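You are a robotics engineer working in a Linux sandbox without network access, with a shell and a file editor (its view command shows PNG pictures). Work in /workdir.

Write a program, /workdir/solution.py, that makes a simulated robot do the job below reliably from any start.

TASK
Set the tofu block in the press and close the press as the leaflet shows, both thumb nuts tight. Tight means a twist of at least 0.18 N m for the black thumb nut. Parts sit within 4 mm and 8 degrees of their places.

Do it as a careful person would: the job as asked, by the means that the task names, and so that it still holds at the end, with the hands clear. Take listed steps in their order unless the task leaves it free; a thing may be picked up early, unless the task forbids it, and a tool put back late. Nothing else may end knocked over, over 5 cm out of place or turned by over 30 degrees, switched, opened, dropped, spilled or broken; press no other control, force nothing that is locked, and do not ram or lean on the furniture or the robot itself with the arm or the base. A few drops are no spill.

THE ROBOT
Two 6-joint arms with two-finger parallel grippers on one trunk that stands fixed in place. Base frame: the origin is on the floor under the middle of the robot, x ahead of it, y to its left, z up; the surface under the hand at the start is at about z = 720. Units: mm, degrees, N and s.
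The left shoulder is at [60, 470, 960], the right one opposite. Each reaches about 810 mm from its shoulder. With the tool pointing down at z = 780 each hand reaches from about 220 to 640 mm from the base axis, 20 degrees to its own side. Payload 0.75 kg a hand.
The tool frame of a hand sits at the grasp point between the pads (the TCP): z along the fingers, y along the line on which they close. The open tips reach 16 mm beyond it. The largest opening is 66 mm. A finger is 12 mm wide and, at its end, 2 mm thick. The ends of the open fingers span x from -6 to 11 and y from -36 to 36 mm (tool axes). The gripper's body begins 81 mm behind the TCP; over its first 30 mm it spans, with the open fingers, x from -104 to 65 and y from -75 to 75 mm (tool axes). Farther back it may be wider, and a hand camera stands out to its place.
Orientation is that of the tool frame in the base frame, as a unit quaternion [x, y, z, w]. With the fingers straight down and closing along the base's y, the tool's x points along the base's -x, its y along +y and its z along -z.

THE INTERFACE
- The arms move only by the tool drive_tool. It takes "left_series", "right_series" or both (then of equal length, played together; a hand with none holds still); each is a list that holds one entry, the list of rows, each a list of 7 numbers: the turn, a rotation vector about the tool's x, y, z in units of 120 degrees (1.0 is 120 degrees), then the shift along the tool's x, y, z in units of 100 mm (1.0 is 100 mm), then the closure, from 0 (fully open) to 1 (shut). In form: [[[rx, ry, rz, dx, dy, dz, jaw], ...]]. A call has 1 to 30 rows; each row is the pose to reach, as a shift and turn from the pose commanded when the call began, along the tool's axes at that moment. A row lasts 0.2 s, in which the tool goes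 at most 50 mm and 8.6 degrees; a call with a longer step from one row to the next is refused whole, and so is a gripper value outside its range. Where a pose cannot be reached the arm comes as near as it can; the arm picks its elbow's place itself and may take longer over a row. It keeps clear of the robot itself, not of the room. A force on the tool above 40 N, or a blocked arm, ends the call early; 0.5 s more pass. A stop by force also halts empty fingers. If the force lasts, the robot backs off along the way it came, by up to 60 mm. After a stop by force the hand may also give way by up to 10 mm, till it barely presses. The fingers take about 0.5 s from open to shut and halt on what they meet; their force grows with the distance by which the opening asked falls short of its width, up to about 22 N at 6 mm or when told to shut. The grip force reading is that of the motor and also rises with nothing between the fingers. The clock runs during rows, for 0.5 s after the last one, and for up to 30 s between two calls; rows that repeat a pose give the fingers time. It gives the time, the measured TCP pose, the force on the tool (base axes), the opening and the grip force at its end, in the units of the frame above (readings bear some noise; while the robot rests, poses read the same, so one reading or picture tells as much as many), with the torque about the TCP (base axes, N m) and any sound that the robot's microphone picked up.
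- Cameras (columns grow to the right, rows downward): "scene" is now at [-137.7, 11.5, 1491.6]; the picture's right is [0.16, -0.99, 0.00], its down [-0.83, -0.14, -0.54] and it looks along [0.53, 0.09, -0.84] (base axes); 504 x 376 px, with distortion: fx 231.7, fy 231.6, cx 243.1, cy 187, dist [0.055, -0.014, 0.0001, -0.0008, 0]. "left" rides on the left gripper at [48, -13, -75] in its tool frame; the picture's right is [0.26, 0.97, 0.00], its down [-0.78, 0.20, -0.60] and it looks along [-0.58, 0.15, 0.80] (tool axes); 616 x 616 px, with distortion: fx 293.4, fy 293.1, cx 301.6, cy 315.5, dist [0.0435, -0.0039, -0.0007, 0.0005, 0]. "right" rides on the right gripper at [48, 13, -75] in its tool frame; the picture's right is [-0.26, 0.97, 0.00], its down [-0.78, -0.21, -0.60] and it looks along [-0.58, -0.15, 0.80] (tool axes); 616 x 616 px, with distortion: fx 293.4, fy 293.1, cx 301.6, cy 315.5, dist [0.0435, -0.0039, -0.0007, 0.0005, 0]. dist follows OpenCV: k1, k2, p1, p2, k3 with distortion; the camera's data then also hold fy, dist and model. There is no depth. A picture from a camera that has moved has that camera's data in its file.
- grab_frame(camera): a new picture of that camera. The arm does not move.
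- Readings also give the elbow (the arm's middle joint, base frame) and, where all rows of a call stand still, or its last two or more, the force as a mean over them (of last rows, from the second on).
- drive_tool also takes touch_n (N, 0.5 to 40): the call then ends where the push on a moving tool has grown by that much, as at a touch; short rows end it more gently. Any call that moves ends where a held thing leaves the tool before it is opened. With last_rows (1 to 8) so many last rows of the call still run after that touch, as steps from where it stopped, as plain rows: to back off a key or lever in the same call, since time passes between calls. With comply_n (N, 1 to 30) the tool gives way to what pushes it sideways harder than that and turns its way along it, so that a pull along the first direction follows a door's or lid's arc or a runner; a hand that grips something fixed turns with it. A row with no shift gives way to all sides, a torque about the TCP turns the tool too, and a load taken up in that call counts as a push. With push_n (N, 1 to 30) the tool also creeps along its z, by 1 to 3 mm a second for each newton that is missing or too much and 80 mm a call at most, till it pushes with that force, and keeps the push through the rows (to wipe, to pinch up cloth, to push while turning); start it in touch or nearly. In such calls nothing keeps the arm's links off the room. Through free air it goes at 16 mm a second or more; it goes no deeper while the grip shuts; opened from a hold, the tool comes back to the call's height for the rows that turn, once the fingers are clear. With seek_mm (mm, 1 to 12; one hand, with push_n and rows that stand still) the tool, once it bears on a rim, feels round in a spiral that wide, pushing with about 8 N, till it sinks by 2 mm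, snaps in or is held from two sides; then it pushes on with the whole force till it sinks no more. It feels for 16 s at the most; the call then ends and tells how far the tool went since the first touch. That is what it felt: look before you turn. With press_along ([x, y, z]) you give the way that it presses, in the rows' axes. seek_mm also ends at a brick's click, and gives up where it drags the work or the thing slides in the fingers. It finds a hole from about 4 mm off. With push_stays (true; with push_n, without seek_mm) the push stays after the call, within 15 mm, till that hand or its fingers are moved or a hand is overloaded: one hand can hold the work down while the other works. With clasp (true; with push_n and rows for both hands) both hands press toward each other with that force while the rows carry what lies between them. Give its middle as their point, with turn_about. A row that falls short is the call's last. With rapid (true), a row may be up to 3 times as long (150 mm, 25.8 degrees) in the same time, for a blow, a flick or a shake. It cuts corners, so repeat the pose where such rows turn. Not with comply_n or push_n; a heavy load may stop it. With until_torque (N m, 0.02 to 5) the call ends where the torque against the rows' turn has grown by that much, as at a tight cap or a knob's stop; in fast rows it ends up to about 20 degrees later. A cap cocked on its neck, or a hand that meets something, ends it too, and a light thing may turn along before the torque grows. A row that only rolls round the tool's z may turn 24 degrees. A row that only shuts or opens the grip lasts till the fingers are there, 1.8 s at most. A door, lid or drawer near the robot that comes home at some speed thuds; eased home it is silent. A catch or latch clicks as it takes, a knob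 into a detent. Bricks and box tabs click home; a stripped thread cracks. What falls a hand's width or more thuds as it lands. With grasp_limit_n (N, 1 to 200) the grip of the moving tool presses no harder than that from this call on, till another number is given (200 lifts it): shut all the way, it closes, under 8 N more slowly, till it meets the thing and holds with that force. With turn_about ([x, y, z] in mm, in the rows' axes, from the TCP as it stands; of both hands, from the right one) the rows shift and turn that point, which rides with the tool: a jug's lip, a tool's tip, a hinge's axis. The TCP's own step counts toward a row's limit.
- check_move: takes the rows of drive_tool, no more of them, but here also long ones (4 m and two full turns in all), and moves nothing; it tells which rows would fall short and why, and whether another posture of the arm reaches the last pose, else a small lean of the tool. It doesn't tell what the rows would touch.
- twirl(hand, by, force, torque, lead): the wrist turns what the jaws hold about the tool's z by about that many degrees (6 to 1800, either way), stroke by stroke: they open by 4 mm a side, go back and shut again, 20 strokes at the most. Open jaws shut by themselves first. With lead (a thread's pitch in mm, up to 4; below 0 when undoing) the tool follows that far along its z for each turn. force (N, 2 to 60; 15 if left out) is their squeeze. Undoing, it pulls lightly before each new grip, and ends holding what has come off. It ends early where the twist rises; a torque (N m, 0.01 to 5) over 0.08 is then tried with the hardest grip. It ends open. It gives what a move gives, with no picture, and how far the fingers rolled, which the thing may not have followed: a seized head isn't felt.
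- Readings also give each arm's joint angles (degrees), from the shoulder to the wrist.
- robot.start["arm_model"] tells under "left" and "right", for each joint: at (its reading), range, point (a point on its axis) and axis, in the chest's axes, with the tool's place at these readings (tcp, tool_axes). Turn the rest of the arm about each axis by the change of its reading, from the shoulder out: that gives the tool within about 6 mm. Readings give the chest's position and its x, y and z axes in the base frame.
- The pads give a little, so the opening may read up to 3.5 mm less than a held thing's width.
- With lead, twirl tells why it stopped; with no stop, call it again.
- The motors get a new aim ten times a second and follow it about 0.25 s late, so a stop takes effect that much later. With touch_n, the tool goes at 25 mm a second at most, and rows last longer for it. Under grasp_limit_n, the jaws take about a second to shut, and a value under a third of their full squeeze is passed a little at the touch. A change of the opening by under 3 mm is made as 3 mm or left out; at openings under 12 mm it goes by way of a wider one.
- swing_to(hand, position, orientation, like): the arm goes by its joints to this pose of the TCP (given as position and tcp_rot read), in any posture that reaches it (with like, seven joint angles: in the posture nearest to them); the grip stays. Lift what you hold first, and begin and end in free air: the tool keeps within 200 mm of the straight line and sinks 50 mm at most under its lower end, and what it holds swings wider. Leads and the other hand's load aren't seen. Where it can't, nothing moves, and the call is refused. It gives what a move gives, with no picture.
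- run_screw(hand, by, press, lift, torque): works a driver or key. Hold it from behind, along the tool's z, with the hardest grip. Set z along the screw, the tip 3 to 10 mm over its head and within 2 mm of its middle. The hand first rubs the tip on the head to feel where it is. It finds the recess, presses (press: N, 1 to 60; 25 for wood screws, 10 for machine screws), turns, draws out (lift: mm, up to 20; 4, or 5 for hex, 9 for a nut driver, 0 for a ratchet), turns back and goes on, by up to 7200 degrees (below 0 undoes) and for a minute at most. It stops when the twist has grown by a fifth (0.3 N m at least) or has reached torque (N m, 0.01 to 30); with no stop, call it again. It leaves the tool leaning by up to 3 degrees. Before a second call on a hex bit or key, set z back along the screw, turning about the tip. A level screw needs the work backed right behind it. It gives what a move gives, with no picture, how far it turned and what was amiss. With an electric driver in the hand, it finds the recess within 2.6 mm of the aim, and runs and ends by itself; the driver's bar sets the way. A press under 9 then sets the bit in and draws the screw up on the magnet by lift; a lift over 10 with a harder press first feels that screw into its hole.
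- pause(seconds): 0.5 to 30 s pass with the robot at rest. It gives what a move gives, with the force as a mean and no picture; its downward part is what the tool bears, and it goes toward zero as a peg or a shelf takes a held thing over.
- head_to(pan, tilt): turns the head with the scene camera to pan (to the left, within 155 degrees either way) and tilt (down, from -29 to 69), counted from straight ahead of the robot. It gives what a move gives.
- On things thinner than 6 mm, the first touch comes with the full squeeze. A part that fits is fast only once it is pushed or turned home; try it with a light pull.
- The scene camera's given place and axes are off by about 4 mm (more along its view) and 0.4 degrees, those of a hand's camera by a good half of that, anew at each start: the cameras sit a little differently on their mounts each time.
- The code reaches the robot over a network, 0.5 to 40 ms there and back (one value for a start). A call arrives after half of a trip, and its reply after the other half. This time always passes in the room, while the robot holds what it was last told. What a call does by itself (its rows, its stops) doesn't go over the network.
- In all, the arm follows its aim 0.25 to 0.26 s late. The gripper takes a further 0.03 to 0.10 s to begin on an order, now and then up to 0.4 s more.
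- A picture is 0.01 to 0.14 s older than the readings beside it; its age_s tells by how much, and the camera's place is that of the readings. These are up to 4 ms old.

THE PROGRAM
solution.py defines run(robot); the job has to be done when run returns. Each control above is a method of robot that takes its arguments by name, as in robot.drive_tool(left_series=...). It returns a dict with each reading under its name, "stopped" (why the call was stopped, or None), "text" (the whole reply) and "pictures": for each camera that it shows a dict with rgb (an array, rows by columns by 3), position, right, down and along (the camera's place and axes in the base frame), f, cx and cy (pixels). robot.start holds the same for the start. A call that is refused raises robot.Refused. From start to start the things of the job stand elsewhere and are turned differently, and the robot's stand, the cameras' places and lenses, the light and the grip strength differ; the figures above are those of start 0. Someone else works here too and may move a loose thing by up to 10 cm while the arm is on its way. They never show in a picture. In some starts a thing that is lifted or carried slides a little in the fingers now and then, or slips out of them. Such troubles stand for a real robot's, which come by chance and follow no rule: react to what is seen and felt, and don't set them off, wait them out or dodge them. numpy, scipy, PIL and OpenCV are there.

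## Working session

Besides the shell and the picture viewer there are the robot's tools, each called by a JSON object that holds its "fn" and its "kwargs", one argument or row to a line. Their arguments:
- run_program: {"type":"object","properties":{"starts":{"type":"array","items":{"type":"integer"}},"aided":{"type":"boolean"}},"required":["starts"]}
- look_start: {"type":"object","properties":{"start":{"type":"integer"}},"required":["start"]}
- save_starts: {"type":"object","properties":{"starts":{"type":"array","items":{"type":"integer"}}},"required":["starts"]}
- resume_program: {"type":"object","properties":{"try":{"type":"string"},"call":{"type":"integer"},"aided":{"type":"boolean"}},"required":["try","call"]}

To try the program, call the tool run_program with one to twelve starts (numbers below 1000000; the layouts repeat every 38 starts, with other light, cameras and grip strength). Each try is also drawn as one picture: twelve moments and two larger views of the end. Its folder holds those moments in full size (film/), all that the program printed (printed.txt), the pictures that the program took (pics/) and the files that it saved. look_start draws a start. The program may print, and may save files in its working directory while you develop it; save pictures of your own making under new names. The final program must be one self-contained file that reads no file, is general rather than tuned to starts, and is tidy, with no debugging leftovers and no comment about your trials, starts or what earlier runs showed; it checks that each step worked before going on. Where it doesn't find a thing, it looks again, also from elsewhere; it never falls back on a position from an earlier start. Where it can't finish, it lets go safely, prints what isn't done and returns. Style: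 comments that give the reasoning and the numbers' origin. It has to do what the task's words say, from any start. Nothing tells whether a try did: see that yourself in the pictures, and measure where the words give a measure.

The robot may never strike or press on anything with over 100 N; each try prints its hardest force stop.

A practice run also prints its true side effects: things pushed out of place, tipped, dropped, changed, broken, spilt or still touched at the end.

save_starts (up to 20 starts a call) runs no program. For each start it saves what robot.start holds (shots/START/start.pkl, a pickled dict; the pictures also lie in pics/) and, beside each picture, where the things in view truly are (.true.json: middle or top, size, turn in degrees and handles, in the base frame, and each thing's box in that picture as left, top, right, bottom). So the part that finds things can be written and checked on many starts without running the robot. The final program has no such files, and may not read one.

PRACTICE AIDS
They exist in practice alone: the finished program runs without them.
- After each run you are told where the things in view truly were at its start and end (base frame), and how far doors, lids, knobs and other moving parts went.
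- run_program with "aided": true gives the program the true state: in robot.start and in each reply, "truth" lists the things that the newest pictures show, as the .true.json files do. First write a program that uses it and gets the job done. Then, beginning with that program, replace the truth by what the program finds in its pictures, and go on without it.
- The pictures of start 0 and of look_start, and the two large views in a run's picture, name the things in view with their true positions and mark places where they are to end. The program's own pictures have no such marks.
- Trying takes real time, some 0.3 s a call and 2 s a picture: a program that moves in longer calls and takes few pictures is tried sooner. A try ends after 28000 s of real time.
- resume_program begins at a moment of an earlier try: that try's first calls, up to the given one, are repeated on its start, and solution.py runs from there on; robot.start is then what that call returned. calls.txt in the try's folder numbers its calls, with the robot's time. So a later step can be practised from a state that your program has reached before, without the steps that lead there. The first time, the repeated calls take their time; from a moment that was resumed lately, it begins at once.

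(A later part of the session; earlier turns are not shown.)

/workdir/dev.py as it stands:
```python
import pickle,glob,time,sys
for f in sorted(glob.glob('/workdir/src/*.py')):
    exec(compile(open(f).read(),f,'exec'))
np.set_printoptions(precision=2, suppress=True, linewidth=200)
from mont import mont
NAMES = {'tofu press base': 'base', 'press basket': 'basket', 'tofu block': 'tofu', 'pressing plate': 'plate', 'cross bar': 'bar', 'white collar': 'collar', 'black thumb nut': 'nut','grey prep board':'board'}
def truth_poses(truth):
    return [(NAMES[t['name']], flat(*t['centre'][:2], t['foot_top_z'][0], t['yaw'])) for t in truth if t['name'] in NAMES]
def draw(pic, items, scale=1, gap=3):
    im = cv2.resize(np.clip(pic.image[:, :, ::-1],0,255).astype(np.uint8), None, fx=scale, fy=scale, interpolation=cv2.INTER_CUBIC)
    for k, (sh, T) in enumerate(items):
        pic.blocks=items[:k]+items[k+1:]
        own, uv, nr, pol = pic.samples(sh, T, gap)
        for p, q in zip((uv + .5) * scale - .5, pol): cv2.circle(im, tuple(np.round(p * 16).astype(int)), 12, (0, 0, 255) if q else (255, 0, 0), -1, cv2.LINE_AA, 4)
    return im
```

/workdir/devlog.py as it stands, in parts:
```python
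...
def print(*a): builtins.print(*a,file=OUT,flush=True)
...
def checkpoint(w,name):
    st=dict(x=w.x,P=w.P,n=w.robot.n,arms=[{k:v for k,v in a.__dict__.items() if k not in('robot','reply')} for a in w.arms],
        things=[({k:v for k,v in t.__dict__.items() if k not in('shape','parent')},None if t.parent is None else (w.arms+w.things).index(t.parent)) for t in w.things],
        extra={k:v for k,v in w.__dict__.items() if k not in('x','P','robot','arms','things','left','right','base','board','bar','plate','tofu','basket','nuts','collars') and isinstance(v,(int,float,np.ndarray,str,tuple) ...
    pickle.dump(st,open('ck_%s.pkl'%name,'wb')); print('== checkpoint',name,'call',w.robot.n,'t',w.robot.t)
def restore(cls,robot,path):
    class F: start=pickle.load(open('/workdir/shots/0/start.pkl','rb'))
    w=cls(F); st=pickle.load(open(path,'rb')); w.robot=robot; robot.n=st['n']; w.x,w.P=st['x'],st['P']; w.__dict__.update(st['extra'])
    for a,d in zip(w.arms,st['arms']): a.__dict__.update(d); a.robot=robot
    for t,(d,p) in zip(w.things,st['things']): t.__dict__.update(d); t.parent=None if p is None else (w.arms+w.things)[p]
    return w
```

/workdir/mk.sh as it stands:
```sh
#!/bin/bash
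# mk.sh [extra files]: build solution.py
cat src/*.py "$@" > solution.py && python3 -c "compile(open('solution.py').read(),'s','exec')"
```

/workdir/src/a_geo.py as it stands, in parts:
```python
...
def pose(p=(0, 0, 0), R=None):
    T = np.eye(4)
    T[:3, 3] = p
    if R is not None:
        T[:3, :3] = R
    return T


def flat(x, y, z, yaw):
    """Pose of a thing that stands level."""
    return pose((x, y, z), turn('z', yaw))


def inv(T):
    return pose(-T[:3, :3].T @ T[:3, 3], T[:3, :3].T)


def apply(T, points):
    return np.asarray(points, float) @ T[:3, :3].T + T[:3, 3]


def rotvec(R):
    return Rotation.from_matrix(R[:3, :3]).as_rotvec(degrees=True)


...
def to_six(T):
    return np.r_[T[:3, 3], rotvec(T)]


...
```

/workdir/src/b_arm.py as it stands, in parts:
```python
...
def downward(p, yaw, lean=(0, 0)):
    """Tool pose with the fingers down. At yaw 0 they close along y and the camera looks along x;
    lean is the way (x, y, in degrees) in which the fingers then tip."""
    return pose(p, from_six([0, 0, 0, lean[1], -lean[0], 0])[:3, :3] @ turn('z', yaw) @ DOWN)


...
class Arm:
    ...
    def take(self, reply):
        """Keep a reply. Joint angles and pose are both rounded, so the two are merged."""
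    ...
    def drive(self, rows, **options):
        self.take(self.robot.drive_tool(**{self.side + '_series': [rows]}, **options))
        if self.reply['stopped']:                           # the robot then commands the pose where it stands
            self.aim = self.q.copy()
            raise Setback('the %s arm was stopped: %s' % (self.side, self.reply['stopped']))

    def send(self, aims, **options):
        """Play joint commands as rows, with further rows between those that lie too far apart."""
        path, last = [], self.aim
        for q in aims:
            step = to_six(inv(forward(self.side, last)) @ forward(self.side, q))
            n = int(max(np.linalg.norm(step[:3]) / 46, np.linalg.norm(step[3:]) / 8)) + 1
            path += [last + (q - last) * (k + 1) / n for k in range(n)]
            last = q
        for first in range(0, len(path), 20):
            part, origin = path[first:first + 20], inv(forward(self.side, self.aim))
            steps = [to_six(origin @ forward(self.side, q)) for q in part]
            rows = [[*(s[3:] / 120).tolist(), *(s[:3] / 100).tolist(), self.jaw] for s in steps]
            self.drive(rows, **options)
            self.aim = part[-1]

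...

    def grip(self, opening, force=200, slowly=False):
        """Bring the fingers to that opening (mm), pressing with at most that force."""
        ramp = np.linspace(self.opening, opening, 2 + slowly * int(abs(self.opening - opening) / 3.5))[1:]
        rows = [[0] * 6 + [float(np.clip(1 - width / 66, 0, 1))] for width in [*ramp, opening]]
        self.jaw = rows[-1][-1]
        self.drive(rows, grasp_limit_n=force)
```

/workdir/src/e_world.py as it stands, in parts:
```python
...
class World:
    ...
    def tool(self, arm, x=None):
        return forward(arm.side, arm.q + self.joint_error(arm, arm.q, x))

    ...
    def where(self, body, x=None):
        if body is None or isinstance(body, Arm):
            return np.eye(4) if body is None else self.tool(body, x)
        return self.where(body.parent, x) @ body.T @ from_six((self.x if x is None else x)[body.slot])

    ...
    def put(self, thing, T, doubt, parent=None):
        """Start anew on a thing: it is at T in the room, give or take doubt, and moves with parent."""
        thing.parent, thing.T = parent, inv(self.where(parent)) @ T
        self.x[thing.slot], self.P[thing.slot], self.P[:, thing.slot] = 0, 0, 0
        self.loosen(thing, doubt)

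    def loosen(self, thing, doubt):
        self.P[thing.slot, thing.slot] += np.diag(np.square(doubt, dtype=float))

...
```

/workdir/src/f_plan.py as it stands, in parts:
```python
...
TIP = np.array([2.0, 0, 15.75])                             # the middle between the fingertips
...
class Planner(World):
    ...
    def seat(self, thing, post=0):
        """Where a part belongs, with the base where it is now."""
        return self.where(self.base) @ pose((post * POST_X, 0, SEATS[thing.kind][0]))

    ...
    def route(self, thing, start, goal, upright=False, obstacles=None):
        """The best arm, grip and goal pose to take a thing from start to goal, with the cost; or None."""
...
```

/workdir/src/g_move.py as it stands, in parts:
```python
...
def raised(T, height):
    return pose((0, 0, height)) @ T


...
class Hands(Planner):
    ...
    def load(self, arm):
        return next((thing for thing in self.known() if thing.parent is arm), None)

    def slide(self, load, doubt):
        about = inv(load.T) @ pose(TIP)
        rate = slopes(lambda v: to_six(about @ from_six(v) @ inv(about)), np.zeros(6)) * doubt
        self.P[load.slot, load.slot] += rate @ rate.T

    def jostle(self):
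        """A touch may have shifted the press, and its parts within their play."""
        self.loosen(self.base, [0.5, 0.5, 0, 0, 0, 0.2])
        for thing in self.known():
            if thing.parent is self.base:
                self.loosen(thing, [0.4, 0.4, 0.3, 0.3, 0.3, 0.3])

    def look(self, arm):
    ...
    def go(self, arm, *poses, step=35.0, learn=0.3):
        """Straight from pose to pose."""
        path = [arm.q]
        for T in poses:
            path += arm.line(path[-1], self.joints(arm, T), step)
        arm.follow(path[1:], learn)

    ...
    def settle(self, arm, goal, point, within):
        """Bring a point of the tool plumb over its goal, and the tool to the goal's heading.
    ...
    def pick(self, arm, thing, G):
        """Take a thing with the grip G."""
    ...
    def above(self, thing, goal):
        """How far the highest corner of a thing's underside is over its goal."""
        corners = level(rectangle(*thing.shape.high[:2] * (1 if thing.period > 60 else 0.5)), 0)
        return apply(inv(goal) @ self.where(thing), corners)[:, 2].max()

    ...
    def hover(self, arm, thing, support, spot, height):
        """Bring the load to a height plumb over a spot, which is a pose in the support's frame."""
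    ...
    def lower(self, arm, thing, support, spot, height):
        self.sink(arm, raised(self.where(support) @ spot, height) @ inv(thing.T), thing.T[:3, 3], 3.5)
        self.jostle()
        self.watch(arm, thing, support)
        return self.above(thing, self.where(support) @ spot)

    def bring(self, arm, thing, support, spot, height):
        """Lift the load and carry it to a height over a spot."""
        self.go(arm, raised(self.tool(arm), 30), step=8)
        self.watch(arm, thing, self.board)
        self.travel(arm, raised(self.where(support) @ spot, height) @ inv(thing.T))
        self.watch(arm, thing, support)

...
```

```bash
cd /workdir && cut -c1-900 runs/019_start15/out.txt; python3 show.py 019_start15 2 1.2 "[14,15,16,18]"
```

```text
left [   1.73    1.     19.25   46.59 -173.87   -0.  ]
  pic0 [171] l z826 base0.77 boar0.62 bar0.56! coll0.11!
  pic1 [174] l z764 base0.82 boar0.53! bar0.86 coll0.97
   settle [-0.8  -0.65 -0.76] z -0.5
   settle [-1.23  0.27 -0.08] z -0.6
   settle [ 0.86 -0.78  0.51] z -0.9
   settle [-0.96  0.01  0.15] z -1.0
   sink [ 1.42 -3.49  1.73] [-1.4, 1.2, 1.5]
   gripped 22.4 28.4
  pic2 [182] l z782 base0.67 boar0.58! coll0.99 | held [ 0.2  0.2  0.4  0.9 -2.4  0.4] rel [ 51.1 166.2  33.7  87.7   2.2] true [ 49. 168.  33.  40.]
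  pic3 [184] l z886 base0.99 boar1.00 bar0.91 plat0.74 bask0.96 coll0.82 | held [ 0.1  0.3  0.5  1.  -2.6  0.3] rel [ 71.   -0.1 137.4  29.8   0.4] true [ 71.   0. 138. -18.]
  pic4 [186] l z863 base0.98 boar1.00 bar0.93 plat0.96 bask0.96 coll0.81 | held [ 0.1  0.3  0.6  0.9 -2.8  0.2] rel [ 75.2  -0.3 115.3  29.8   0.3] true [ 75.   0. 116. -18.]
   settle [ 0.3  -0.81 -0.23] z 0.3
   settle [-1.49  0.93 -0.04] z -2.1
   settle [-0.3   0.74  0.13] z -2.2
   settle [0.13 0.47 0.1 ] z -2.7
  pic5 [190] l z861 base0.98 boar1.00 bar0.97 plat0.98 bask0.93 coll0.82 | held [ 0.1  0.3  0.6  0.9 -2.8  0.1] rel [ 76.4  -0.1 112.6  30.    0.2] true [ 76.   0. 113. -17.]
   settle [0.11 0.38 0.  ] z -2.4
   sink [-0.89  0.32  0.51] [0.8, 0.7, 1.9]
  pic6 [192] l z846 base0.98 boar1.00 bar0.99 plat0.69 bask0.95 coll0.94 | held [ 0.1  0.3  0.6  0.9 -2.8  0.1] rel [76.3  1.2 98.3 29.8  0.3] true [ 76.   1.  99. -18.]
   sink [-0.1   0.89  0.63] [-0.2, -1.0, 2.2]
  pic7 [194] l z834 base0.99 boar1.00 bar0.99 plat0.72 bask0.94 coll1.00 | held [ 0.2  0.2  0.5  0.9 -2.9  0.2] rel [76.9 -0.  86.2 29.6  0.2] true [ 77.   0.  86. -18.]
  pic8 [198] l z893 base0.99 boar1.00 bar0.48! plat0.69 bask0.93 coll0.99
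   placed [-0.23 -0.74 -0.14  0.1  -0.15 -0.39]
== checkpoint end call 198 t 255.3
  pic9 [201] l z838 base1.00 nut0.95 nut0.81
  pic10 [204] l z774 boar0.06! nut0.91 nut0.85
   settle [0.39 0.64 0.24] z -2.3
   sink [-0.5  -0.1  -0.44] [-0.4, 2.7, 1.8]
   gripped 34.9 28.1
  pic11 [209] l z779 nut0.94 nut0.80 | held [-0.6  0.1  0.9 -0.   0.1 -0.2] rel [-67.7 156.7  28.7 -39.9   0. ] true [-68. 157.  29.  21.]
  pic12 [212] l z888 base0.99 boar1.00 bar0.93 plat0.77 bask0.90 nut0.80 coll1.00 | held [-0.5  0.1  0.7 -0.1 -0.2 -0.2] rel [ 77.1   0.8 137.5 -89.9   0.5] true [ 77.   1. 138. -29.]
  pic13 [214] l z865 base0.99 boar1.00 bar0.99 plat0.75 bask0.95 nut0.80 coll0.97 | held [-0.5  0.1  0.7 -0.1 -0.1 -0.2] rel [ 76.3   1.2 114.9  89.9   0.1] true [ 76.   1. 115. -30.]
   settle [-1.19  0.35 -0.12] z -0.1
   settle [-1.2  -0.04 -0.14] z -1.0
   settle [ 0.23 -0.9  -0.17] z -1.1
   settle [ 0.23 -0.89 -0.17] z -1.3
  pic14 [219] l z863 base0.98 boar1.00 bar0.99 plat0.72 bask0.97 nut0.79 coll0.96 | held [-0.5  0.1  0.7 -0.1 -0.1 -0.2] rel [ 76.3   0.2 112.2 -89.8   0.2] true [ 76.   0. 112. -29.]
   settle [-0.16  0.34  0.21] z -2.8
== checkpoint nut call 219 t 286.6
   sink [ 0.58 -0.07  3.27] [-1.4, 1.6, 12.4]
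  pic15 [221] l z855 base0.98 boar1.00 bar0.99 plat0.77 bask0.94 nut0.79 coll0.94 | held [-0.6 -0.   0.7 -0.3 -0.5 -0.1] rel [ 76.    0.1 104.4 -89.6   0.2] true [ 76.   0. 105. -29.]
7.435680776391827 [-34.66  29.6   87.29  -2.77  63.7   -4.1 ] [-34.73  29.75  87.29  -2.59  63.13  -4.42] time_s: 288.6
left_position: [438.0, 198.1, 856.1]
left_tcp_rot: [0.253, 0.967, -0.018, -0.012]
left_force: [-1.4, 1.6, 12.4]
left_moment: [0.03, 0.19, 0.03]
left_opening: 34.9
left_grip_force: 28.1
left_joint angles: [34.6, 29.6, 0.0, 87.3, 2.8, 63.7, 4.1]
left_elbow: [225.1, 356.0, 1191.1]
right_position: [295.8, -436.4, 1003.2]
right_tcp_rot: [-0.021, 0.999, -0.015, 0.019]
right_force: [0.1, -0.1, 0.2]
right_moment: [-0.02, -0.01, 0.03]
right_opening: 65.9
right_grip_force: 0.0
right_joint angles: [9.8, -23.1, 0.0, 124.0, -2.1, 77.4, 7.8]
right_elbow: [-1.9, -481.0, 1259.1]
left joints allow a turn about the tool's z of: [180.0, -170.0]
chest position: [-0.2, -0.0, 959.9]
chest axes: [[1.0, 0.0, 0.0003], [0.0, 1.0, 0.0], [-0.0003, 0.0, 1.0]]
head pan, tilt: [0.0, 55.1]
== checkpoint nut2 call 221 t 288.6
time_s: 318.2
left_position: [438.3, 197.5, 859.5]
left_tcp_rot: [0.237, 0.971, -0.016, -0.018]
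left_force: [1.7, -0.2, 0.3]
left_mean force: [0.33, -0.22, 0.71]
left_moment: [0.04, 0.11, 0.03]
left_opening: 54.4
left_grip_force: 0.1
left_joint angles: [34.7, 29.9, 0.0, 86.1, 2.7, 65.4, 6.0]
left_elbow: [225.1, 356.0, 1191.1]
right_position: [295.5, -436.5, 1003.8]
right_tcp_rot: [-0.021, 0.999, -0.015, 0.019]
right_force: [-0.1, -0.3, -0.2]
right_mean force: [0.14, 0.15, -0.23]
right_moment: [-0.02, -0.02, -0.02]
right_opening: 65.9
right_grip_force: 0.0
right_joint angles: [9.8, -23.2, 0.0, 124.0, -2.1, 77.4, 7.8]
right_elbow: [-3.0, -481.1, 1259.0]
chest position: [-0.0, -0.0, 959.9]
chest axes: [[1.0, 0.0, 0.0], [0.0, 1.0, 0.0], [0.0, 0.0, 1.0]]
head pan, tilt: [0.0, 55.1]
fingers rolled: 360.0
strokes: 4
{'stopped': None, 'time_s': 318.2, 'left_position': [438.3, 197.5, 859.5], 'left_tcp_rot': [0.237, 0.971, -0.016, -0.018], 'left_force': [1.7, -0.2, 0.3], 'left_mean force': [0.33, -0.22, 0.71], 'left_moment': [0.04, 0.11, 0.03], 'left_opening': 54.4, 'left_grip_force': 0.1, 'left_joint angles': [34.7, 29.9, 0.0, 86.1, 2.7, 65.4, 6.0], 'left_elbow': [225.1, 356.0, 1191.1], 'right_position': [295.5, -436.5, 1003.8], 'right_tcp_rot': [-0.021, 0.999, -0.015, 0.019], 'right_force': [-0.1, -0.3, -0.2], 'right_mean force': [0.14, 0.15, -0.23], 'right_moment': [-0.02, -0.02, -0.02], 'right_opening': 65.9, 'right_grip_force': 0.0, 'right_joint angles': [9.8, -23.2, 0.0, 124.0, -2.1, 77.4, 7.8], 'right_elbow': [-3.0, -481.1, 1259.0], 'chest position': [-0.0, -0.0, 959.9], 'chest axes': [[1.0, 0.0, 0.0], [0.0, 1.0, 0.0], [0.0, 0.0, 1.0]], 'head pan, tilt': [0.0, 55.1], 'fingers rolled': 360.0, 'st
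  pic16 [223] l z858 base0.99 boar1.00 bar0.84 plat0.75 bask0.93 nut0.88
[ 75.77   0.14 103.49   0.53   0.11  94.39] True
time_s: 348.4
left_position: [438.4, 199.1, 861.6]
left_tcp_rot: [0.228, 0.973, -0.016, -0.025]
left_force: [-2.2, 1.6, -1.1]
left_mean force: [-2.1, 1.66, -0.18]
left_moment: [-0.04, -0.09, 0.03]
left_opening: 54.1
left_grip_force: 0.0
left_joint angles: [34.5, 30.0, 0.0, 85.4, 2.9, 66.6, 6.9]
left_elbow: [226.1, 356.0, 1190.0]
right_position: [295.5, -436.5, 1004.0]
right_tcp_rot: [-0.021, 0.999, -0.015, 0.019]
right_force: [-0.1, 0.1, 0.2]
right_mean force: [-0.1, 0.04, 0.1]
right_moment: [0.02, 0.0, -0.02]
right_opening: 65.9
right_grip_force: 0.1
right_joint angles: [9.8, -23.3, 0.0, 124.0, -2.1, 77.4, 7.8]
right_elbow: [-3.0, -481.1, 1259.0]
chest position: [-0.0, -0.0, 959.9]
chest axes: [[1.0, 0.0, 0.0], [0.0, 1.0, 0.0], [0.0, 0.0, 1.0]]
head pan, tilt: [0.0, 55.1]
fingers rolled: 360.0
strokes: 4
{'stopped': None, 'time_s': 348.4, 'left_position': [438.4, 199.1, 861.6], 'left_tcp_rot': [0.228, 0.973, -0.016, -0.025], 'left_force': [-2.2, 1.6, -1.1], 'left_mean force': [-2.1, 1.66, -0.18], 'left_moment': [-0.04, -0.09, 0.03], 'left_opening': 54.1, 'left_grip_force': 0.0, 'left_joint angles': [34.5, 30.0, 0.0, 85.4, 2.9, 66.6, 6.9], 'left_elbow': [226.1, 356.0, 1190.0], 'right_position': [295.5, -436.5, 1004.0], 'right_tcp_rot': [-0.021, 0.999, -0.015, 0.019], 'right_force': [-0.1, 0.1, 0.2], 'right_mean force': [-0.1, 0.04, 0.1], 'right_moment': [0.02, 0.0, -0.02], 'right_opening': 65.9, 'right_grip_force': 0.1, 'right_joint angles': [9.8, -23.3, 0.0, 124.0, -2.1, 77.4, 7.8], 'right_elbow': [-3.0, -481.1, 1259.0], 'chest position': [-0.0, -0.0, 959.9], 'chest axes': [[1.0, 0.0, 0.0], [0.0, 1.0, 0.0], [0.0, 0.0, 1.0]], 'head pan, tilt': [0.0, 55.1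], 'fingers rolled': 360.0, 'stroke
  pic17 [225] l z861 base0.98 boar1.00 bar0.59! plat0.74 bask0.93 nut0.89
[ 75.75  -0.14 102.89   0.48   0.    96.67] True
time_s: 379.0
left_position: [437.3, 198.6, 859.9]
left_tcp_rot: [0.219, 0.975, -0.014, -0.025]
left_force: [0.4, -0.4, 0.7]
left_mean force: [0.61, 0.04, -0.2]
left_moment: [-0.01, -0.01, -0.02]
left_opening: 54.1
left_grip_force: 0.0
left_joint angles: [34.6, 30.0, 0.0, 85.8, 2.8, 66.3, 8.1]
left_elbow: [226.0, 354.9, 1189.9]
right_position: [295.4, -436.5, 1004.1]
right_tcp_rot: [-0.021, 0.999, -0.015, 0.02]
right_force: [0.3, -0.8, -0.2]
right_mean force: [-0.11, -0.09, 0.04]
right_moment: [0.05, 0.0, 0.03]
right_opening: 65.9
right_grip_force: 0.0
right_joint angles: [9.8, -23.3, 0.0, 124.0, -2.1, 77.4, 7.8]
right_elbow: [-3.0, -481.1, 1259.0]
chest position: [-0.0, -0.0, 959.9]
chest axes: [[1.0, 0.0, 0.0], [0.0, 1.0, 0.0], [0.0, 0.0, 1.0]]
head pan, tilt: [0.0, 55.1]
fingers rolled: 360.0
strokes: 4
{'stopped': None, 'time_s': 379.0, 'left_position': [437.3, 198.6, 859.9], 'left_tcp_rot': [0.219, 0.975, -0.014, -0.025], 'left_force': [0.4, -0.4, 0.7], 'left_mean force': [0.61, 0.04, -0.2], 'left_moment': [-0.01, -0.01, -0.02], 'left_opening': 54.1, 'left_grip_force': 0.0, 'left_joint angles': [34.6, 30.0, 0.0, 85.8, 2.8, 66.3, 8.1], 'left_elbow': [226.0, 354.9, 1189.9], 'right_position': [295.4, -436.5, 1004.1], 'right_tcp_rot': [-0.021, 0.999, -0.015, 0.02], 'right_force': [0.3, -0.8, -0.2], 'right_mean force': [-0.11, -0.09, 0.04], 'right_moment': [0.05, 0.0, 0.03], 'right_opening': 65.9, 'right_grip_force': 0.0, 'right_joint angles': [9.8, -23.3, 0.0, 124.0, -2.1, 77.4, 7.8], 'right_elbow': [-3.0, -481.1, 1259.0], 'chest position': [-0.0, -0.0, 959.9], 'chest axes': [[1.0, 0.0, 0.0], [0.0, 1.0, 0.0], [0.0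, 0.0, 1.0]], 'head pan, tilt': [0.0, 55.1], 'fingers rolled': 360.0, 'strok
  pic18 [227] l z859 base0.98 boar1.00 bar0.80 plat0.89 bask0.93 nut0.89
[ 75.71   0.31 101.22   0.34   0.14  99.67] True
```

View /workdir/v/a.png

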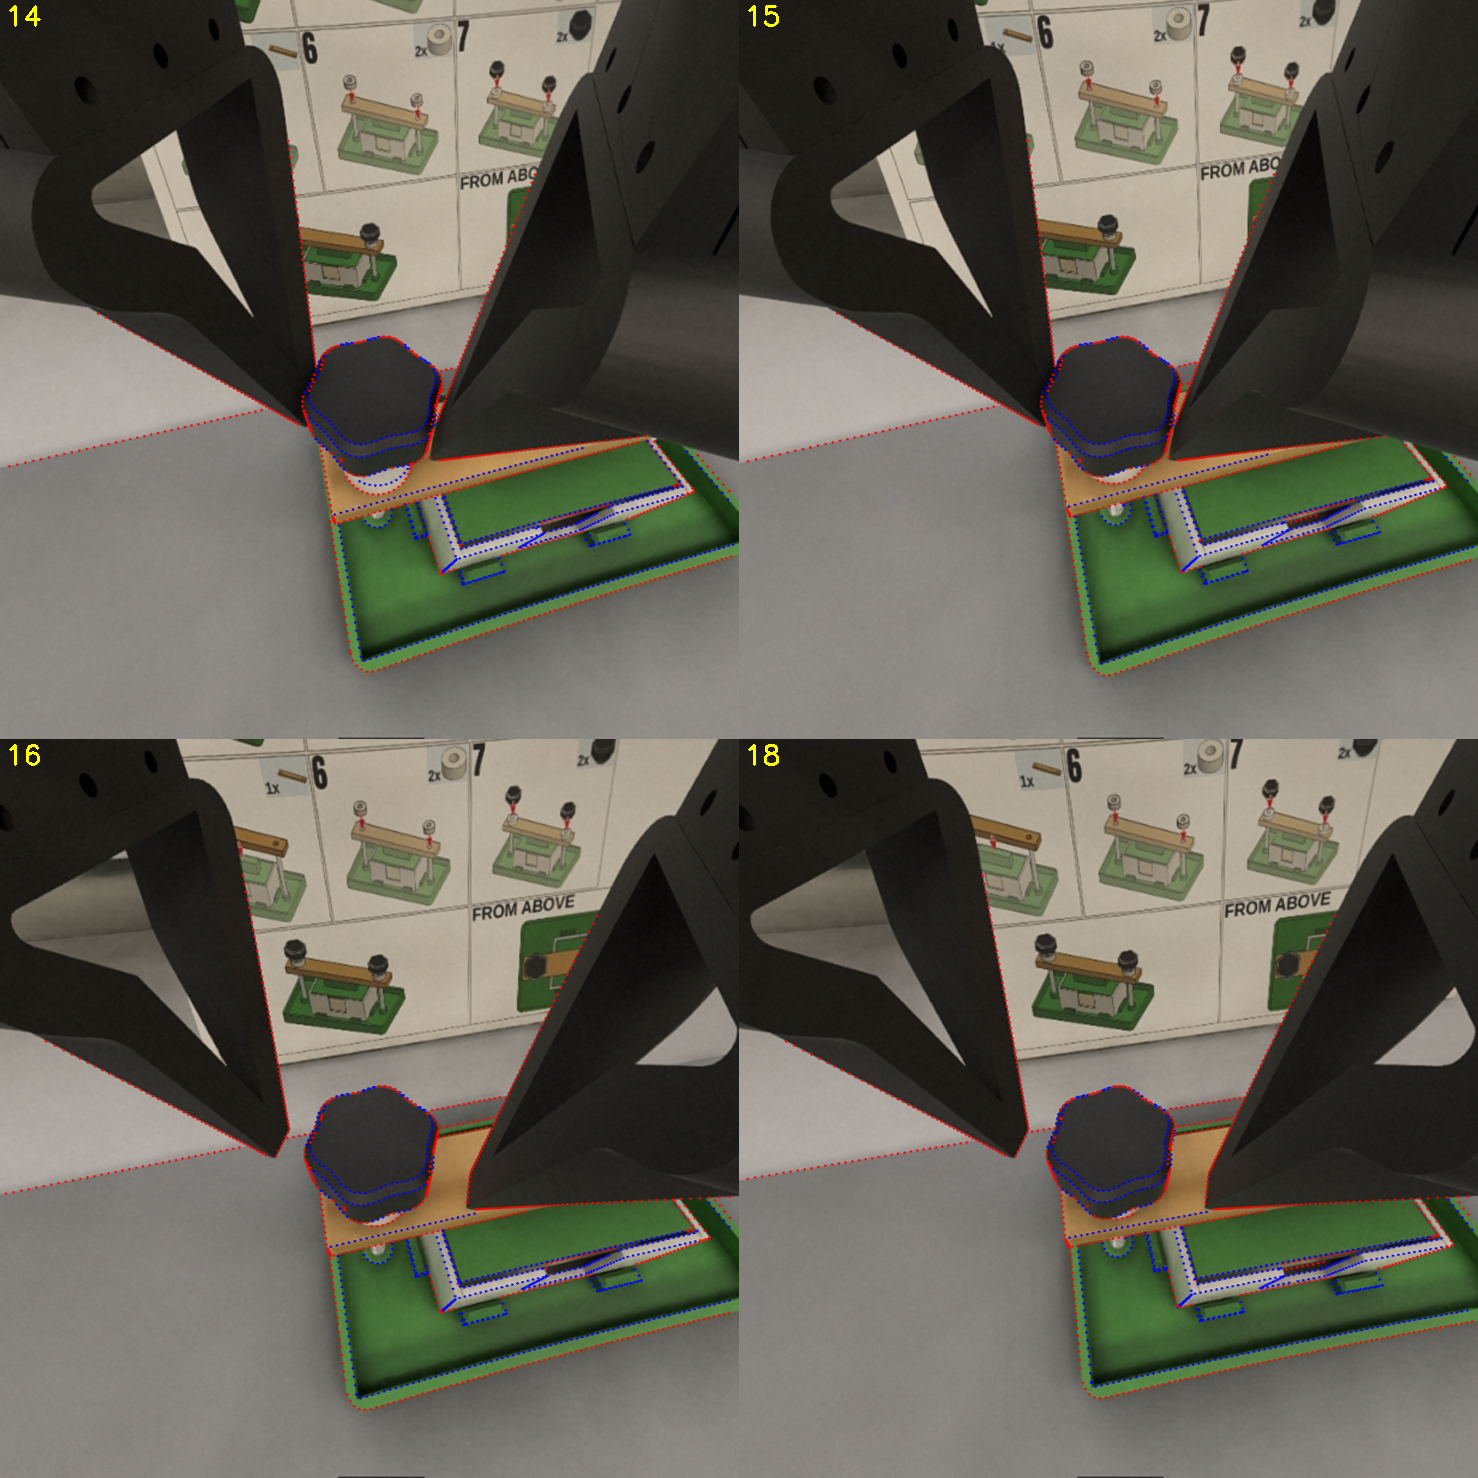

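```bash
cd /workdir && cat > exp8.py <<'EOF'

def run(robot):
    w=restore(Hands,robot,'/workdir/runs/019_start15/ck_nut2.pkl'); robot.n=227
    a=w.left; t=w.load(a); rel=w.rel
    def show(r): print({k:v for k,v in r.items() if k not in('text','pictures','truth') and not k.startswith(('right','chest','head'))})
    for n in range(2):
        r=robot.twirl(hand=a.side,by=1800,force=15,lead=1.25,torque=0.25); a.take(r); show(r); print(r['text'][-400:])
        w.put(t,w.where(w.base)@rel@pose((0,0,2)),[2,2,4,2,2,30],w.base); w.loosen(w.base,[3,3,0,0,0,3]); w.look(a); print(to_six(t.T),t.seen,to_six(w.where(w.base)))
        print([u for u in robot.last['truth'] if 'nut' in u['name'] or 'base' in u['name']])
        if n==0: checkpoint(w,'tight')
    a.aim=a.q.copy()
    a.grip(0)
    for k in range(12):
        r=robot.drive_tool(left_series=[[[0,0,2/120,0,0,0,1]]+[[0,0,2/120,0,0,0,1]]*2]); a.take(r); print(k,a.q.round(2),r['left_moment'],r['left_force'],r['stopped'])
        if abs(r['left_moment'][2])>0.45: break
    a.grip(54); w.loosen(w.base,[3,3,0,0,0,3]); w.loosen(t,[0,0,1,0,0,10]); w.look(a); print(to_six(t.T),t.seen,to_six(w.where(w.base)))
EOF
./mk.sh exp8.py devlog.py
```

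```text
(no output)
```

{"fn": "resume_program", "kwargs": {
  "try": "runs/019_start15",
  "call": 227,
  "aided": true
}}

```text
start 15: the program ran to its end; ended at 526 s after 19 calls; force stops 0; side effects: none; picture: runs/020_start15/film.png
truly, at the start (base frame, mm): press basket middle [387.0, 330.0, 752.0], turned -90.0 degrees; tofu block middle [281.0, 257.0, 747.0], turned -178.0 degrees; pressing plate middle [485.0, 320.0, 743.0], turned 61.0 degrees; cross bar middle [387.0, -105.0, 745.0], turned -90.0 degrees; white collar middle [279.0, -225.0, 731.0], turned 22.0 degrees; white collar middle [265.0, 176.0, 734.0], turned -55.0 degrees; black thumb nut middle [281.0, 53.0, 740.0], turned -70.0 degrees; black thumb nut middle [301.0, -7.0, 740.0], turned 121.0 degrees; grey prep board middle [357.0, 120.0, 729.0], turned -90.0 degrees; tofu press base middle [437.0, 120.0, 782.0], turned -90.0 degrees
truly, at the end (base frame, mm): press basket middle [434.0, 129.0, 760.0], turned -92.0 degrees; tofu block middle [436.0, 127.0, 759.0], turned 88.0 degrees; pressing plate middle [434.0, 128.0, 791.0], turned 88.0 degrees; cross bar middle [434.0, 129.0, 813.0], turned -92.0 degrees; white collar middle [431.0, 53.0, 831.0], turned -67.0 degrees; white collar middle [436.0, 205.0, 818.0], turned -110.0 degrees; black thumb nut middle [437.0, 206.0, 835.0], turned -83.0 degrees; black thumb nut middle [301.0, -7.0, 740.0], turned 121.0 degrees; tofu press base middle [434.0, 130.0, 782.0], turned -93.0 degrees; grey prep board middle [357.0, 120.0, 729.0], turned -90.0 degrees; black sign middle [218.0, -465.0, 762.0], turned -90.0 degrees; tofu press leaflet middle [689.0, 81.0, 853.0], turned -90.0 degrees; sign foot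 middle [217.0, -465.0, 731.0], turned -90.0 degrees; toothpick cup middle [217.0, -570.0, 755.0], turned 90.0 degrees; green napkin middle [421.0, -505.0, 738.0], its own corners [[493.0, -627.0, 721.0], [466.0, -537.0, 721.0], [360.0, -457.0, 722.0], [491.0, -521.0, 721.0]], 21% lying open
calls 246 pics 3 sim 526 real 325
```

```bash
cd /workdir && cut -c1-1000 runs/020_start15/out.txt; tail -22 runs/020_start15/calls.txt
```

```text
{'stopped': None, 'time_s': 446.6, 'left_position': [441.1, 202.7, 857.3], 'left_tcp_rot': [0.999, -0.017, -0.027, 0.009], 'left_force': [-2.3, 2.5, 1.0], 'left_mean force': [-3.04, 2.22, -0.27], 'left_moment': [-0.07, -0.07, 0.02], 'left_opening': 53.8, 'left_grip_force': 0.1, 'left_joint angles': [33.9, 30.4, 0.0, 85.7, 2.8, 66.0, -149.3], 'left_elbow': [228.0, 357.0, 1189.0], 'fingers rolled': 1060.0, 'strokes': 7}
t_force: [-1.3, 0.6, -0.4]
right_mean force: [-0.02, 0.17, -0.04]
right_moment: [0.02, 0.03, 0.02]
right_opening: 65.9
right_grip_force: 0.0
right_joint angles: [9.8, -23.3, 0.0, 124.0, -2.1, 77.4, 7.8]
right_elbow: [-3.0, -481.0, 1259.0]
chest position: [-0.0, -0.0, 959.9]
chest axes: [[1.0, 0.0, 0.0], [0.0, 1.0, 0.0], [0.0, 0.0, 1.0]]
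head pan, tilt: [0.0, 55.1]
fingers rolled: 1060.0
strokes: 7
  pic0 [229] l z857 base0.90 bar0.62 plat0.50! bask0.81 nut0.91 coll0.84
[76.79 -0.29 98.28  0.52  0.62 91.14] True [434.53 125.35 729.53   0.03   0.04  87.1 ]
[{'name': 'black thumb nut', 'centre': [438.0, 203.0, 838.0], 'size': [36.0, 31.0, 23.0], 'yaw': 118.0, 'tilt': 0, 'foot_top_z': [827.0, 850.0]}, {'name': 'black thumb nut', 'centre': [301.0, -7.0, 740.0], 'size': [36.0, 31.0, 23.0], 'yaw': 121.0, 'tilt': 0, 'foot_top_z': [729.0, 752.0]}, {'name': 'tofu press base', 'centre': [434.0, 127.0, 782.0], 'size': [200.0, 116.0, 107.0], 'yaw': -93.0, 'tilt': 0, 'foot_top_z': [729.0, 836.0]}]
== checkpoint tight call 229 t 446.6
{'stopped': None, 'time_s': 509.7, 'left_position': [438.6, 205.9, 856.7], 'left_tcp_rot': [0.999, 0.007, -0.036, 0.005], 'left_force': [-1.5, 0.8, 0.0], 'left_mean force': [-1.81, 1.67, -0.32], 'left_moment': [-0.01, -0.03, 0.0], 'left_opening': 47.7, 'left_grip_force': 0.1, 'left_joint angles': [33.7, 30.4, 0.0, 85.8, 3.0, 66.9, -146.8], 'left_elbow': [229.0, 357.0, 1188.8], 'fingers rolled': 900.0, 'strokes': 6}
t_force: [0.4, -0.5, -0.1]
right_mean force: [-0.1, -0.09, 0.16]
right_moment: [0.02, -0.01, -0.01]
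right_opening: 65.9
right_grip_force: 0.1
right_joint angles: [9.8, -23.3, 0.0, 124.0, -2.1, 77.4, 7.8]
right_elbow: [-3.0, -481.0, 1259.0]
chest position: [-0.0, -0.0, 959.9]
chest axes: [[1.0, 0.0, 0.0], [0.0, 1.0, 0.0], [0.0, 0.0, 1.0]]
head pan, tilt: [0.0, 55.1]
fingers rolled: 900.0
strokes: 6
  pic1 [231] l z857 base0.93 bar0.59! plat0.30! bask0.80 nut0.90
[77.03 -0.33 95.28  0.66  0.68 93.28] True [433.51 128.84 729.53   0.03   0.04  87.88]
[{'name': 'black thumb nut', 'centre': [436.0, 207.0, 835.0], 'size': [36.0, 31.0, 23.0], 'yaw': -59.0, 'tilt': 0, 'foot_top_z': [824.0, 847.0]}, {'name': 'black thumb nut', 'centre': [301.0, -7.0, 740.0], 'size': [36.0, 31.0, 23.0], 'yaw': 121.0, 'tilt': 0, 'foot_top_z': [729.0, 752.0]}, {'name': 'tofu press base', 'centre': [433.0, 131.0, 782.0], 'size': [200.0, 116.0, 107.0], 'yaw': -92.0, 'tilt': 0, 'foot_top_z': [729.0, 836.0]}]
0 [-33.6   30.42  85.8   -2.7   66.99 148.2 ] [0.12, -0.01, 0.02] [-0.2, 2.8, 1.3] None
1 [-33.61  30.42  85.8   -2.69  67.   150.18] [0.12, -0.01, 0.06] [-1.7, 1.8, 1.4] None
2 [-33.6   30.43  85.8   -2.72  66.97 152.32] [0.14, 0.0, 0.05] [-1.0, 1.8, 0.7] None
3 [-33.61  30.44  85.79  -2.73  66.98 154.46] [0.16, 0.03, 0.06] [0.2, 2.4, 1.3] None
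4 [-33.63  30.46  85.74  -2.7   67.02 156.2 ] [0.16, -0.03, 0.03] [-1.4, 2.6, 1.1] None
5 [-33.62  30.46  85.74  -2.75  67.   158.2 ] [0.23, 0.03, 0.08] [-0.7, 1.6, 1.9] None
6 [-33.65  30.44  85.71  -2.73  67.02 160.28] [0.19, 0.05, 0.04] [-1.2, 2.1, 2.5] None
7 [-33.66  30.43  85.73  -2.75  66.99 162.47] [0.16, -0.01, 0.06] [-0.7, 2.4, 2.7] None
8 [-33.69  30.43  85.73  -2.7   66.97 164.11] [0.15, -0.06, 0.02] [-1.6, 3.2, 1.7] None
9 [-33.68  30.45  85.69  -2.73  67.01 166.27] [0.25, -0.07, 0.05] [-3.2, 2.6, 0.4] None
10 [-33.7   30.46  85.69  -2.72  67.02 168.36] [0.17, -0.06, 0.01] [-1.3, 2.0, 1.2] None
11 [-33.71  30.47  85.68  -2.7   67.03 170.07] [0.19, -0.06, 0.05] [-0.8, 2.7, 1.7] None
  pic2 [246] l z855 base0.63 bar0.44! plat0.51! bask0.93 nut0.87 nut0.93
[76.62 -0.25 93.76  0.31  0.54 69.46] True [434.91 131.54 729.53   0.03   0.04  87.32]
225 348.4 s grab_frame
226 379.0 s twirl
227 379.0 s grab_frame
228 446.6 s twirl
229 446.6 s grab_frame
230 509.7 s twirl
231 509.7 s grab_frame
232 511.4 s drive_tool
233 512.5 s drive_tool
234 513.7 s drive_tool
235 514.9 s drive_tool
236 516.0 s drive_tool
237 517.1 s drive_tool
238 518.3 s drive_tool
239 519.4 s drive_tool
240 520.6 s drive_tool
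241 521.7 s drive_tool
242 522.9 s drive_tool
243 524.0 s drive_tool
244 525.2 s drive_tool
245 526.3 s drive_tool
246 526.4 s grab_frame
```

View /workdir/runs/020_start15/film.png

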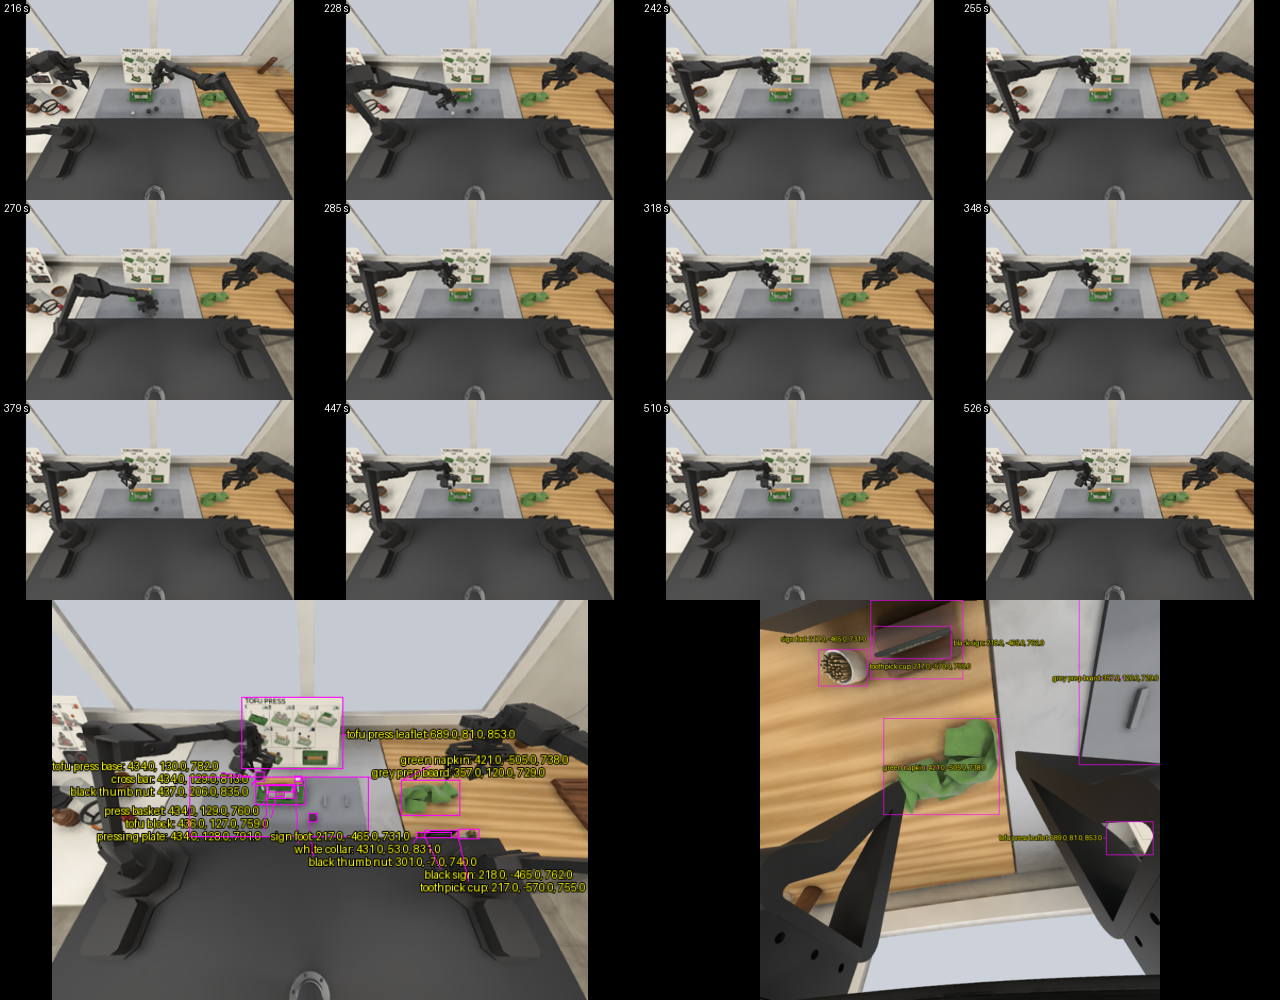

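```bash
cd /workdir && python3 - <<'EOF'
s=open('src/b_arm.py').read()
s=s.replace('''    def grip(self''','''    def roll(self, degrees, step=22.0, **options):
        """Turn the last joint alone; above 0, that is clockwise from behind the hand."""
        turns = np.linspace(0, degrees, 2 + int(abs(degrees) / step))[1:]
        self.drive([[0, 0, float(a) / 120, 0, 0, 0, self.jaw] for a in turns], **options)
        self.aim[5] += degrees
        self.way[5] = np.sign(degrees)

    def grip(self''')
s=s.replace("self.aim = part[-1]","self.aim = part[-1].copy()")
open('src/b_arm.py','w').write(s)
EOF
cat > exp9.py <<'EOF'

def run(robot):
    w=restore(Hands,robot,'/workdir/runs/019_start15/ck_nut.pkl')
    a=w.left; t=w.load(a); rel=w.rel; k=np.sign(rel[0,3])
    def st(tag): print(tag,'q',a.q.round(1),'lag',round(a.aim[5]-a.q[5],2),a.reply[a.side+'_moment'],a.reply[a.side+'_force'],a.opening)
    def centre(t):
        a.roll(-a.q[5]); w.loosen(t,[0.2,0.2,1.5,0.2,0.2,20]); w.loosen(w.base,[2,2,0,0,0,2]); w.look(a)
        print('   nut',t.seen,to_six(t.T).round(1),to_six(w.where(w.base))[[0,1,5]].round(1),[(u['centre'],u['foot_top_z'][0]-729,u['yaw']) for u in robot.last['truth'] if 'nut' in u['name'] and u['centre'][2]>800])
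        goal=downward(apply(w.where(t),(0,0,6+15.75)),0); goal=goal@flat(0,0,0,rotvec(inv(goal)@w.tool(a))[2])
        if abs(w.tool(a)[2,3]-goal[2,3])>2: w.go(a,goal,step=4,learn=0)
        w.settle(a,goal,TIP*[0,1,1],0.8)
    for n in range(2):
        if n:
            t=[u for u in w.nuts if u.post is None][0]; k=-k
            _,a,G,end=w.route(t,w.where(t),w.seat(t,k),True); w.G=G; rel=inv(w.where(w.base))@end
            w.pick(a,t,G); w.bring(a,t,w.base,rel,40); w.hover(a,t,w.base,rel,18)
        print(w.lower(a,t,w.base,rel,5)); st('on')
        a.roll(-150-a.q[5]); st('back'); a.roll(300); st('fwd'); w.slide(t,[1,0.2,1,0.5,2,5]); w.jostle(); w.look(a); print(w.above(t,w.where(w.base)@rel))
        w.put(t,w.where(t),[1]*6,w.base); t.post=k
        a.grip(52); st('open')
        for s in range(8):
            centre(t); left=(t.T[2,3]-97.8)/1.25*360
            if left<60: break
            a.roll(-150-a.q[5]); a.grip(0); st('grip'); a.roll(min(300,left)); st('turned'); a.grip(52)
        if n==0: w.go(a,raised(w.tool(a),60),step=15); a.grip(66)
    checkpoint(w,'both')
    a.roll(-150-a.q[5]); a.grip(0); w.go(a,raised(w.tool(a),-4),step=3,learn=0); st('press')
    for s in range(20):
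        a.roll(15); st(s)
        if abs(a.reply[a.side+'_moment'][2])>0.4: break
    a.grip(52); centre(t)
EOF
./mk.sh exp9.py devlog.py
```

```text
(no output)
```

{"fn": "resume_program", "kwargs": {
  "try": "runs/019_start15",
  "call": 219,
  "aided": true
}}

```text
start 15: the program crashed; ended at 404 s after 82 calls; force stops 0; side effects: none; picture: runs/021_start15/film.png
truly, at the start (base frame, mm): press basket middle [387.0, 330.0, 752.0], turned -90.0 degrees; tofu block middle [281.0, 257.0, 747.0], turned -178.0 degrees; pressing plate middle [485.0, 320.0, 743.0], turned 61.0 degrees; cross bar middle [387.0, -105.0, 745.0], turned -90.0 degrees; white collar middle [279.0, -225.0, 731.0], turned 22.0 degrees; white collar middle [265.0, 176.0, 734.0], turned -55.0 degrees; black thumb nut middle [281.0, 53.0, 740.0], turned -70.0 degrees; black thumb nut middle [301.0, -7.0, 740.0], turned 121.0 degrees; grey prep board middle [357.0, 120.0, 729.0], turned -90.0 degrees; tofu press base middle [437.0, 120.0, 782.0], turned -90.0 degrees
truly, at the end (base frame, mm): press basket middle [431.0, 141.0, 760.0], turned -91.0 degrees; tofu block middle [432.0, 140.0, 759.0], turned 88.0 degrees; pressing plate middle [430.0, 141.0, 791.0], turned 89.0 degrees; cross bar middle [430.0, 141.0, 811.0], turned -92.0 degrees; white collar middle [428.0, 66.0, 822.0], turned -72.0 degrees; black thumb nut middle [432.0, 217.0, 839.0], turned 11.0 degrees; black thumb nut middle [429.0, 65.0, 846.0], turned 41.0 degrees; tofu press base middle [430.0, 141.0, 782.0], turned -91.0 degrees; grey prep board middle [357.0, 120.0, 729.0], turned -90.0 degrees; tofu press leaflet middle [689.0, 81.0, 853.0], turned -90.0 degrees; black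 sign middle [218.0, -465.0, 762.0], turned -90.0 degrees; sign foot middle [217.0, -465.0, 731.0], turned -90.0 degrees; toothpick cup middle [217.0, -570.0, 755.0], turned 90.0 degrees; green napkin middle [421.0, -505.0, 738.0], its own corners [[493.0, -627.0, 721.0], [466.0, -537.0, 721.0], [360.0, -457.0, 722.0], [491.0, -521.0, 721.0]], 21% lying open
calls 301 pics 15 sim 404 real 262
Traceback (most recent call last):
  File "solution.py", line 1415, in run
    try: _run(spy)
         ~~~~^^^^^
  File "solution.py", line 1355, in run
    a.roll(-150-a.q[5]); st('back'); a.roll(300); st('fwd'); w.slide(t,[1,0.2,1,0.5,2,5]); w.jostle(); w.look(a); print(w.above(t,w.where(w.base)@rel))
    ~~~~~~^^^^^^^^^^^^^
  File "solution.py", line 230, in roll
    self.drive([[0, 0, float(a) / 120, 0, 0, 0, self.jaw] for a in turns], **options)
    ~~~~~~~~~~^^^^^^^^^^^^^^^^^^^^^^^^^^^^^^^^^^^^^^^^^^^^^^^^^^^^^^^^^^^^^^^^^^^^^^^
  File "solution.py", line 183, in drive
    raise Setback('the %s arm was stopped: %s' % (self.side, self.reply['stopped']))
<run_path>.Setback: the left arm was stopped: stopped in row 7 (left hand): the held thing left the tool; the commanded pose is now the measured one
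```

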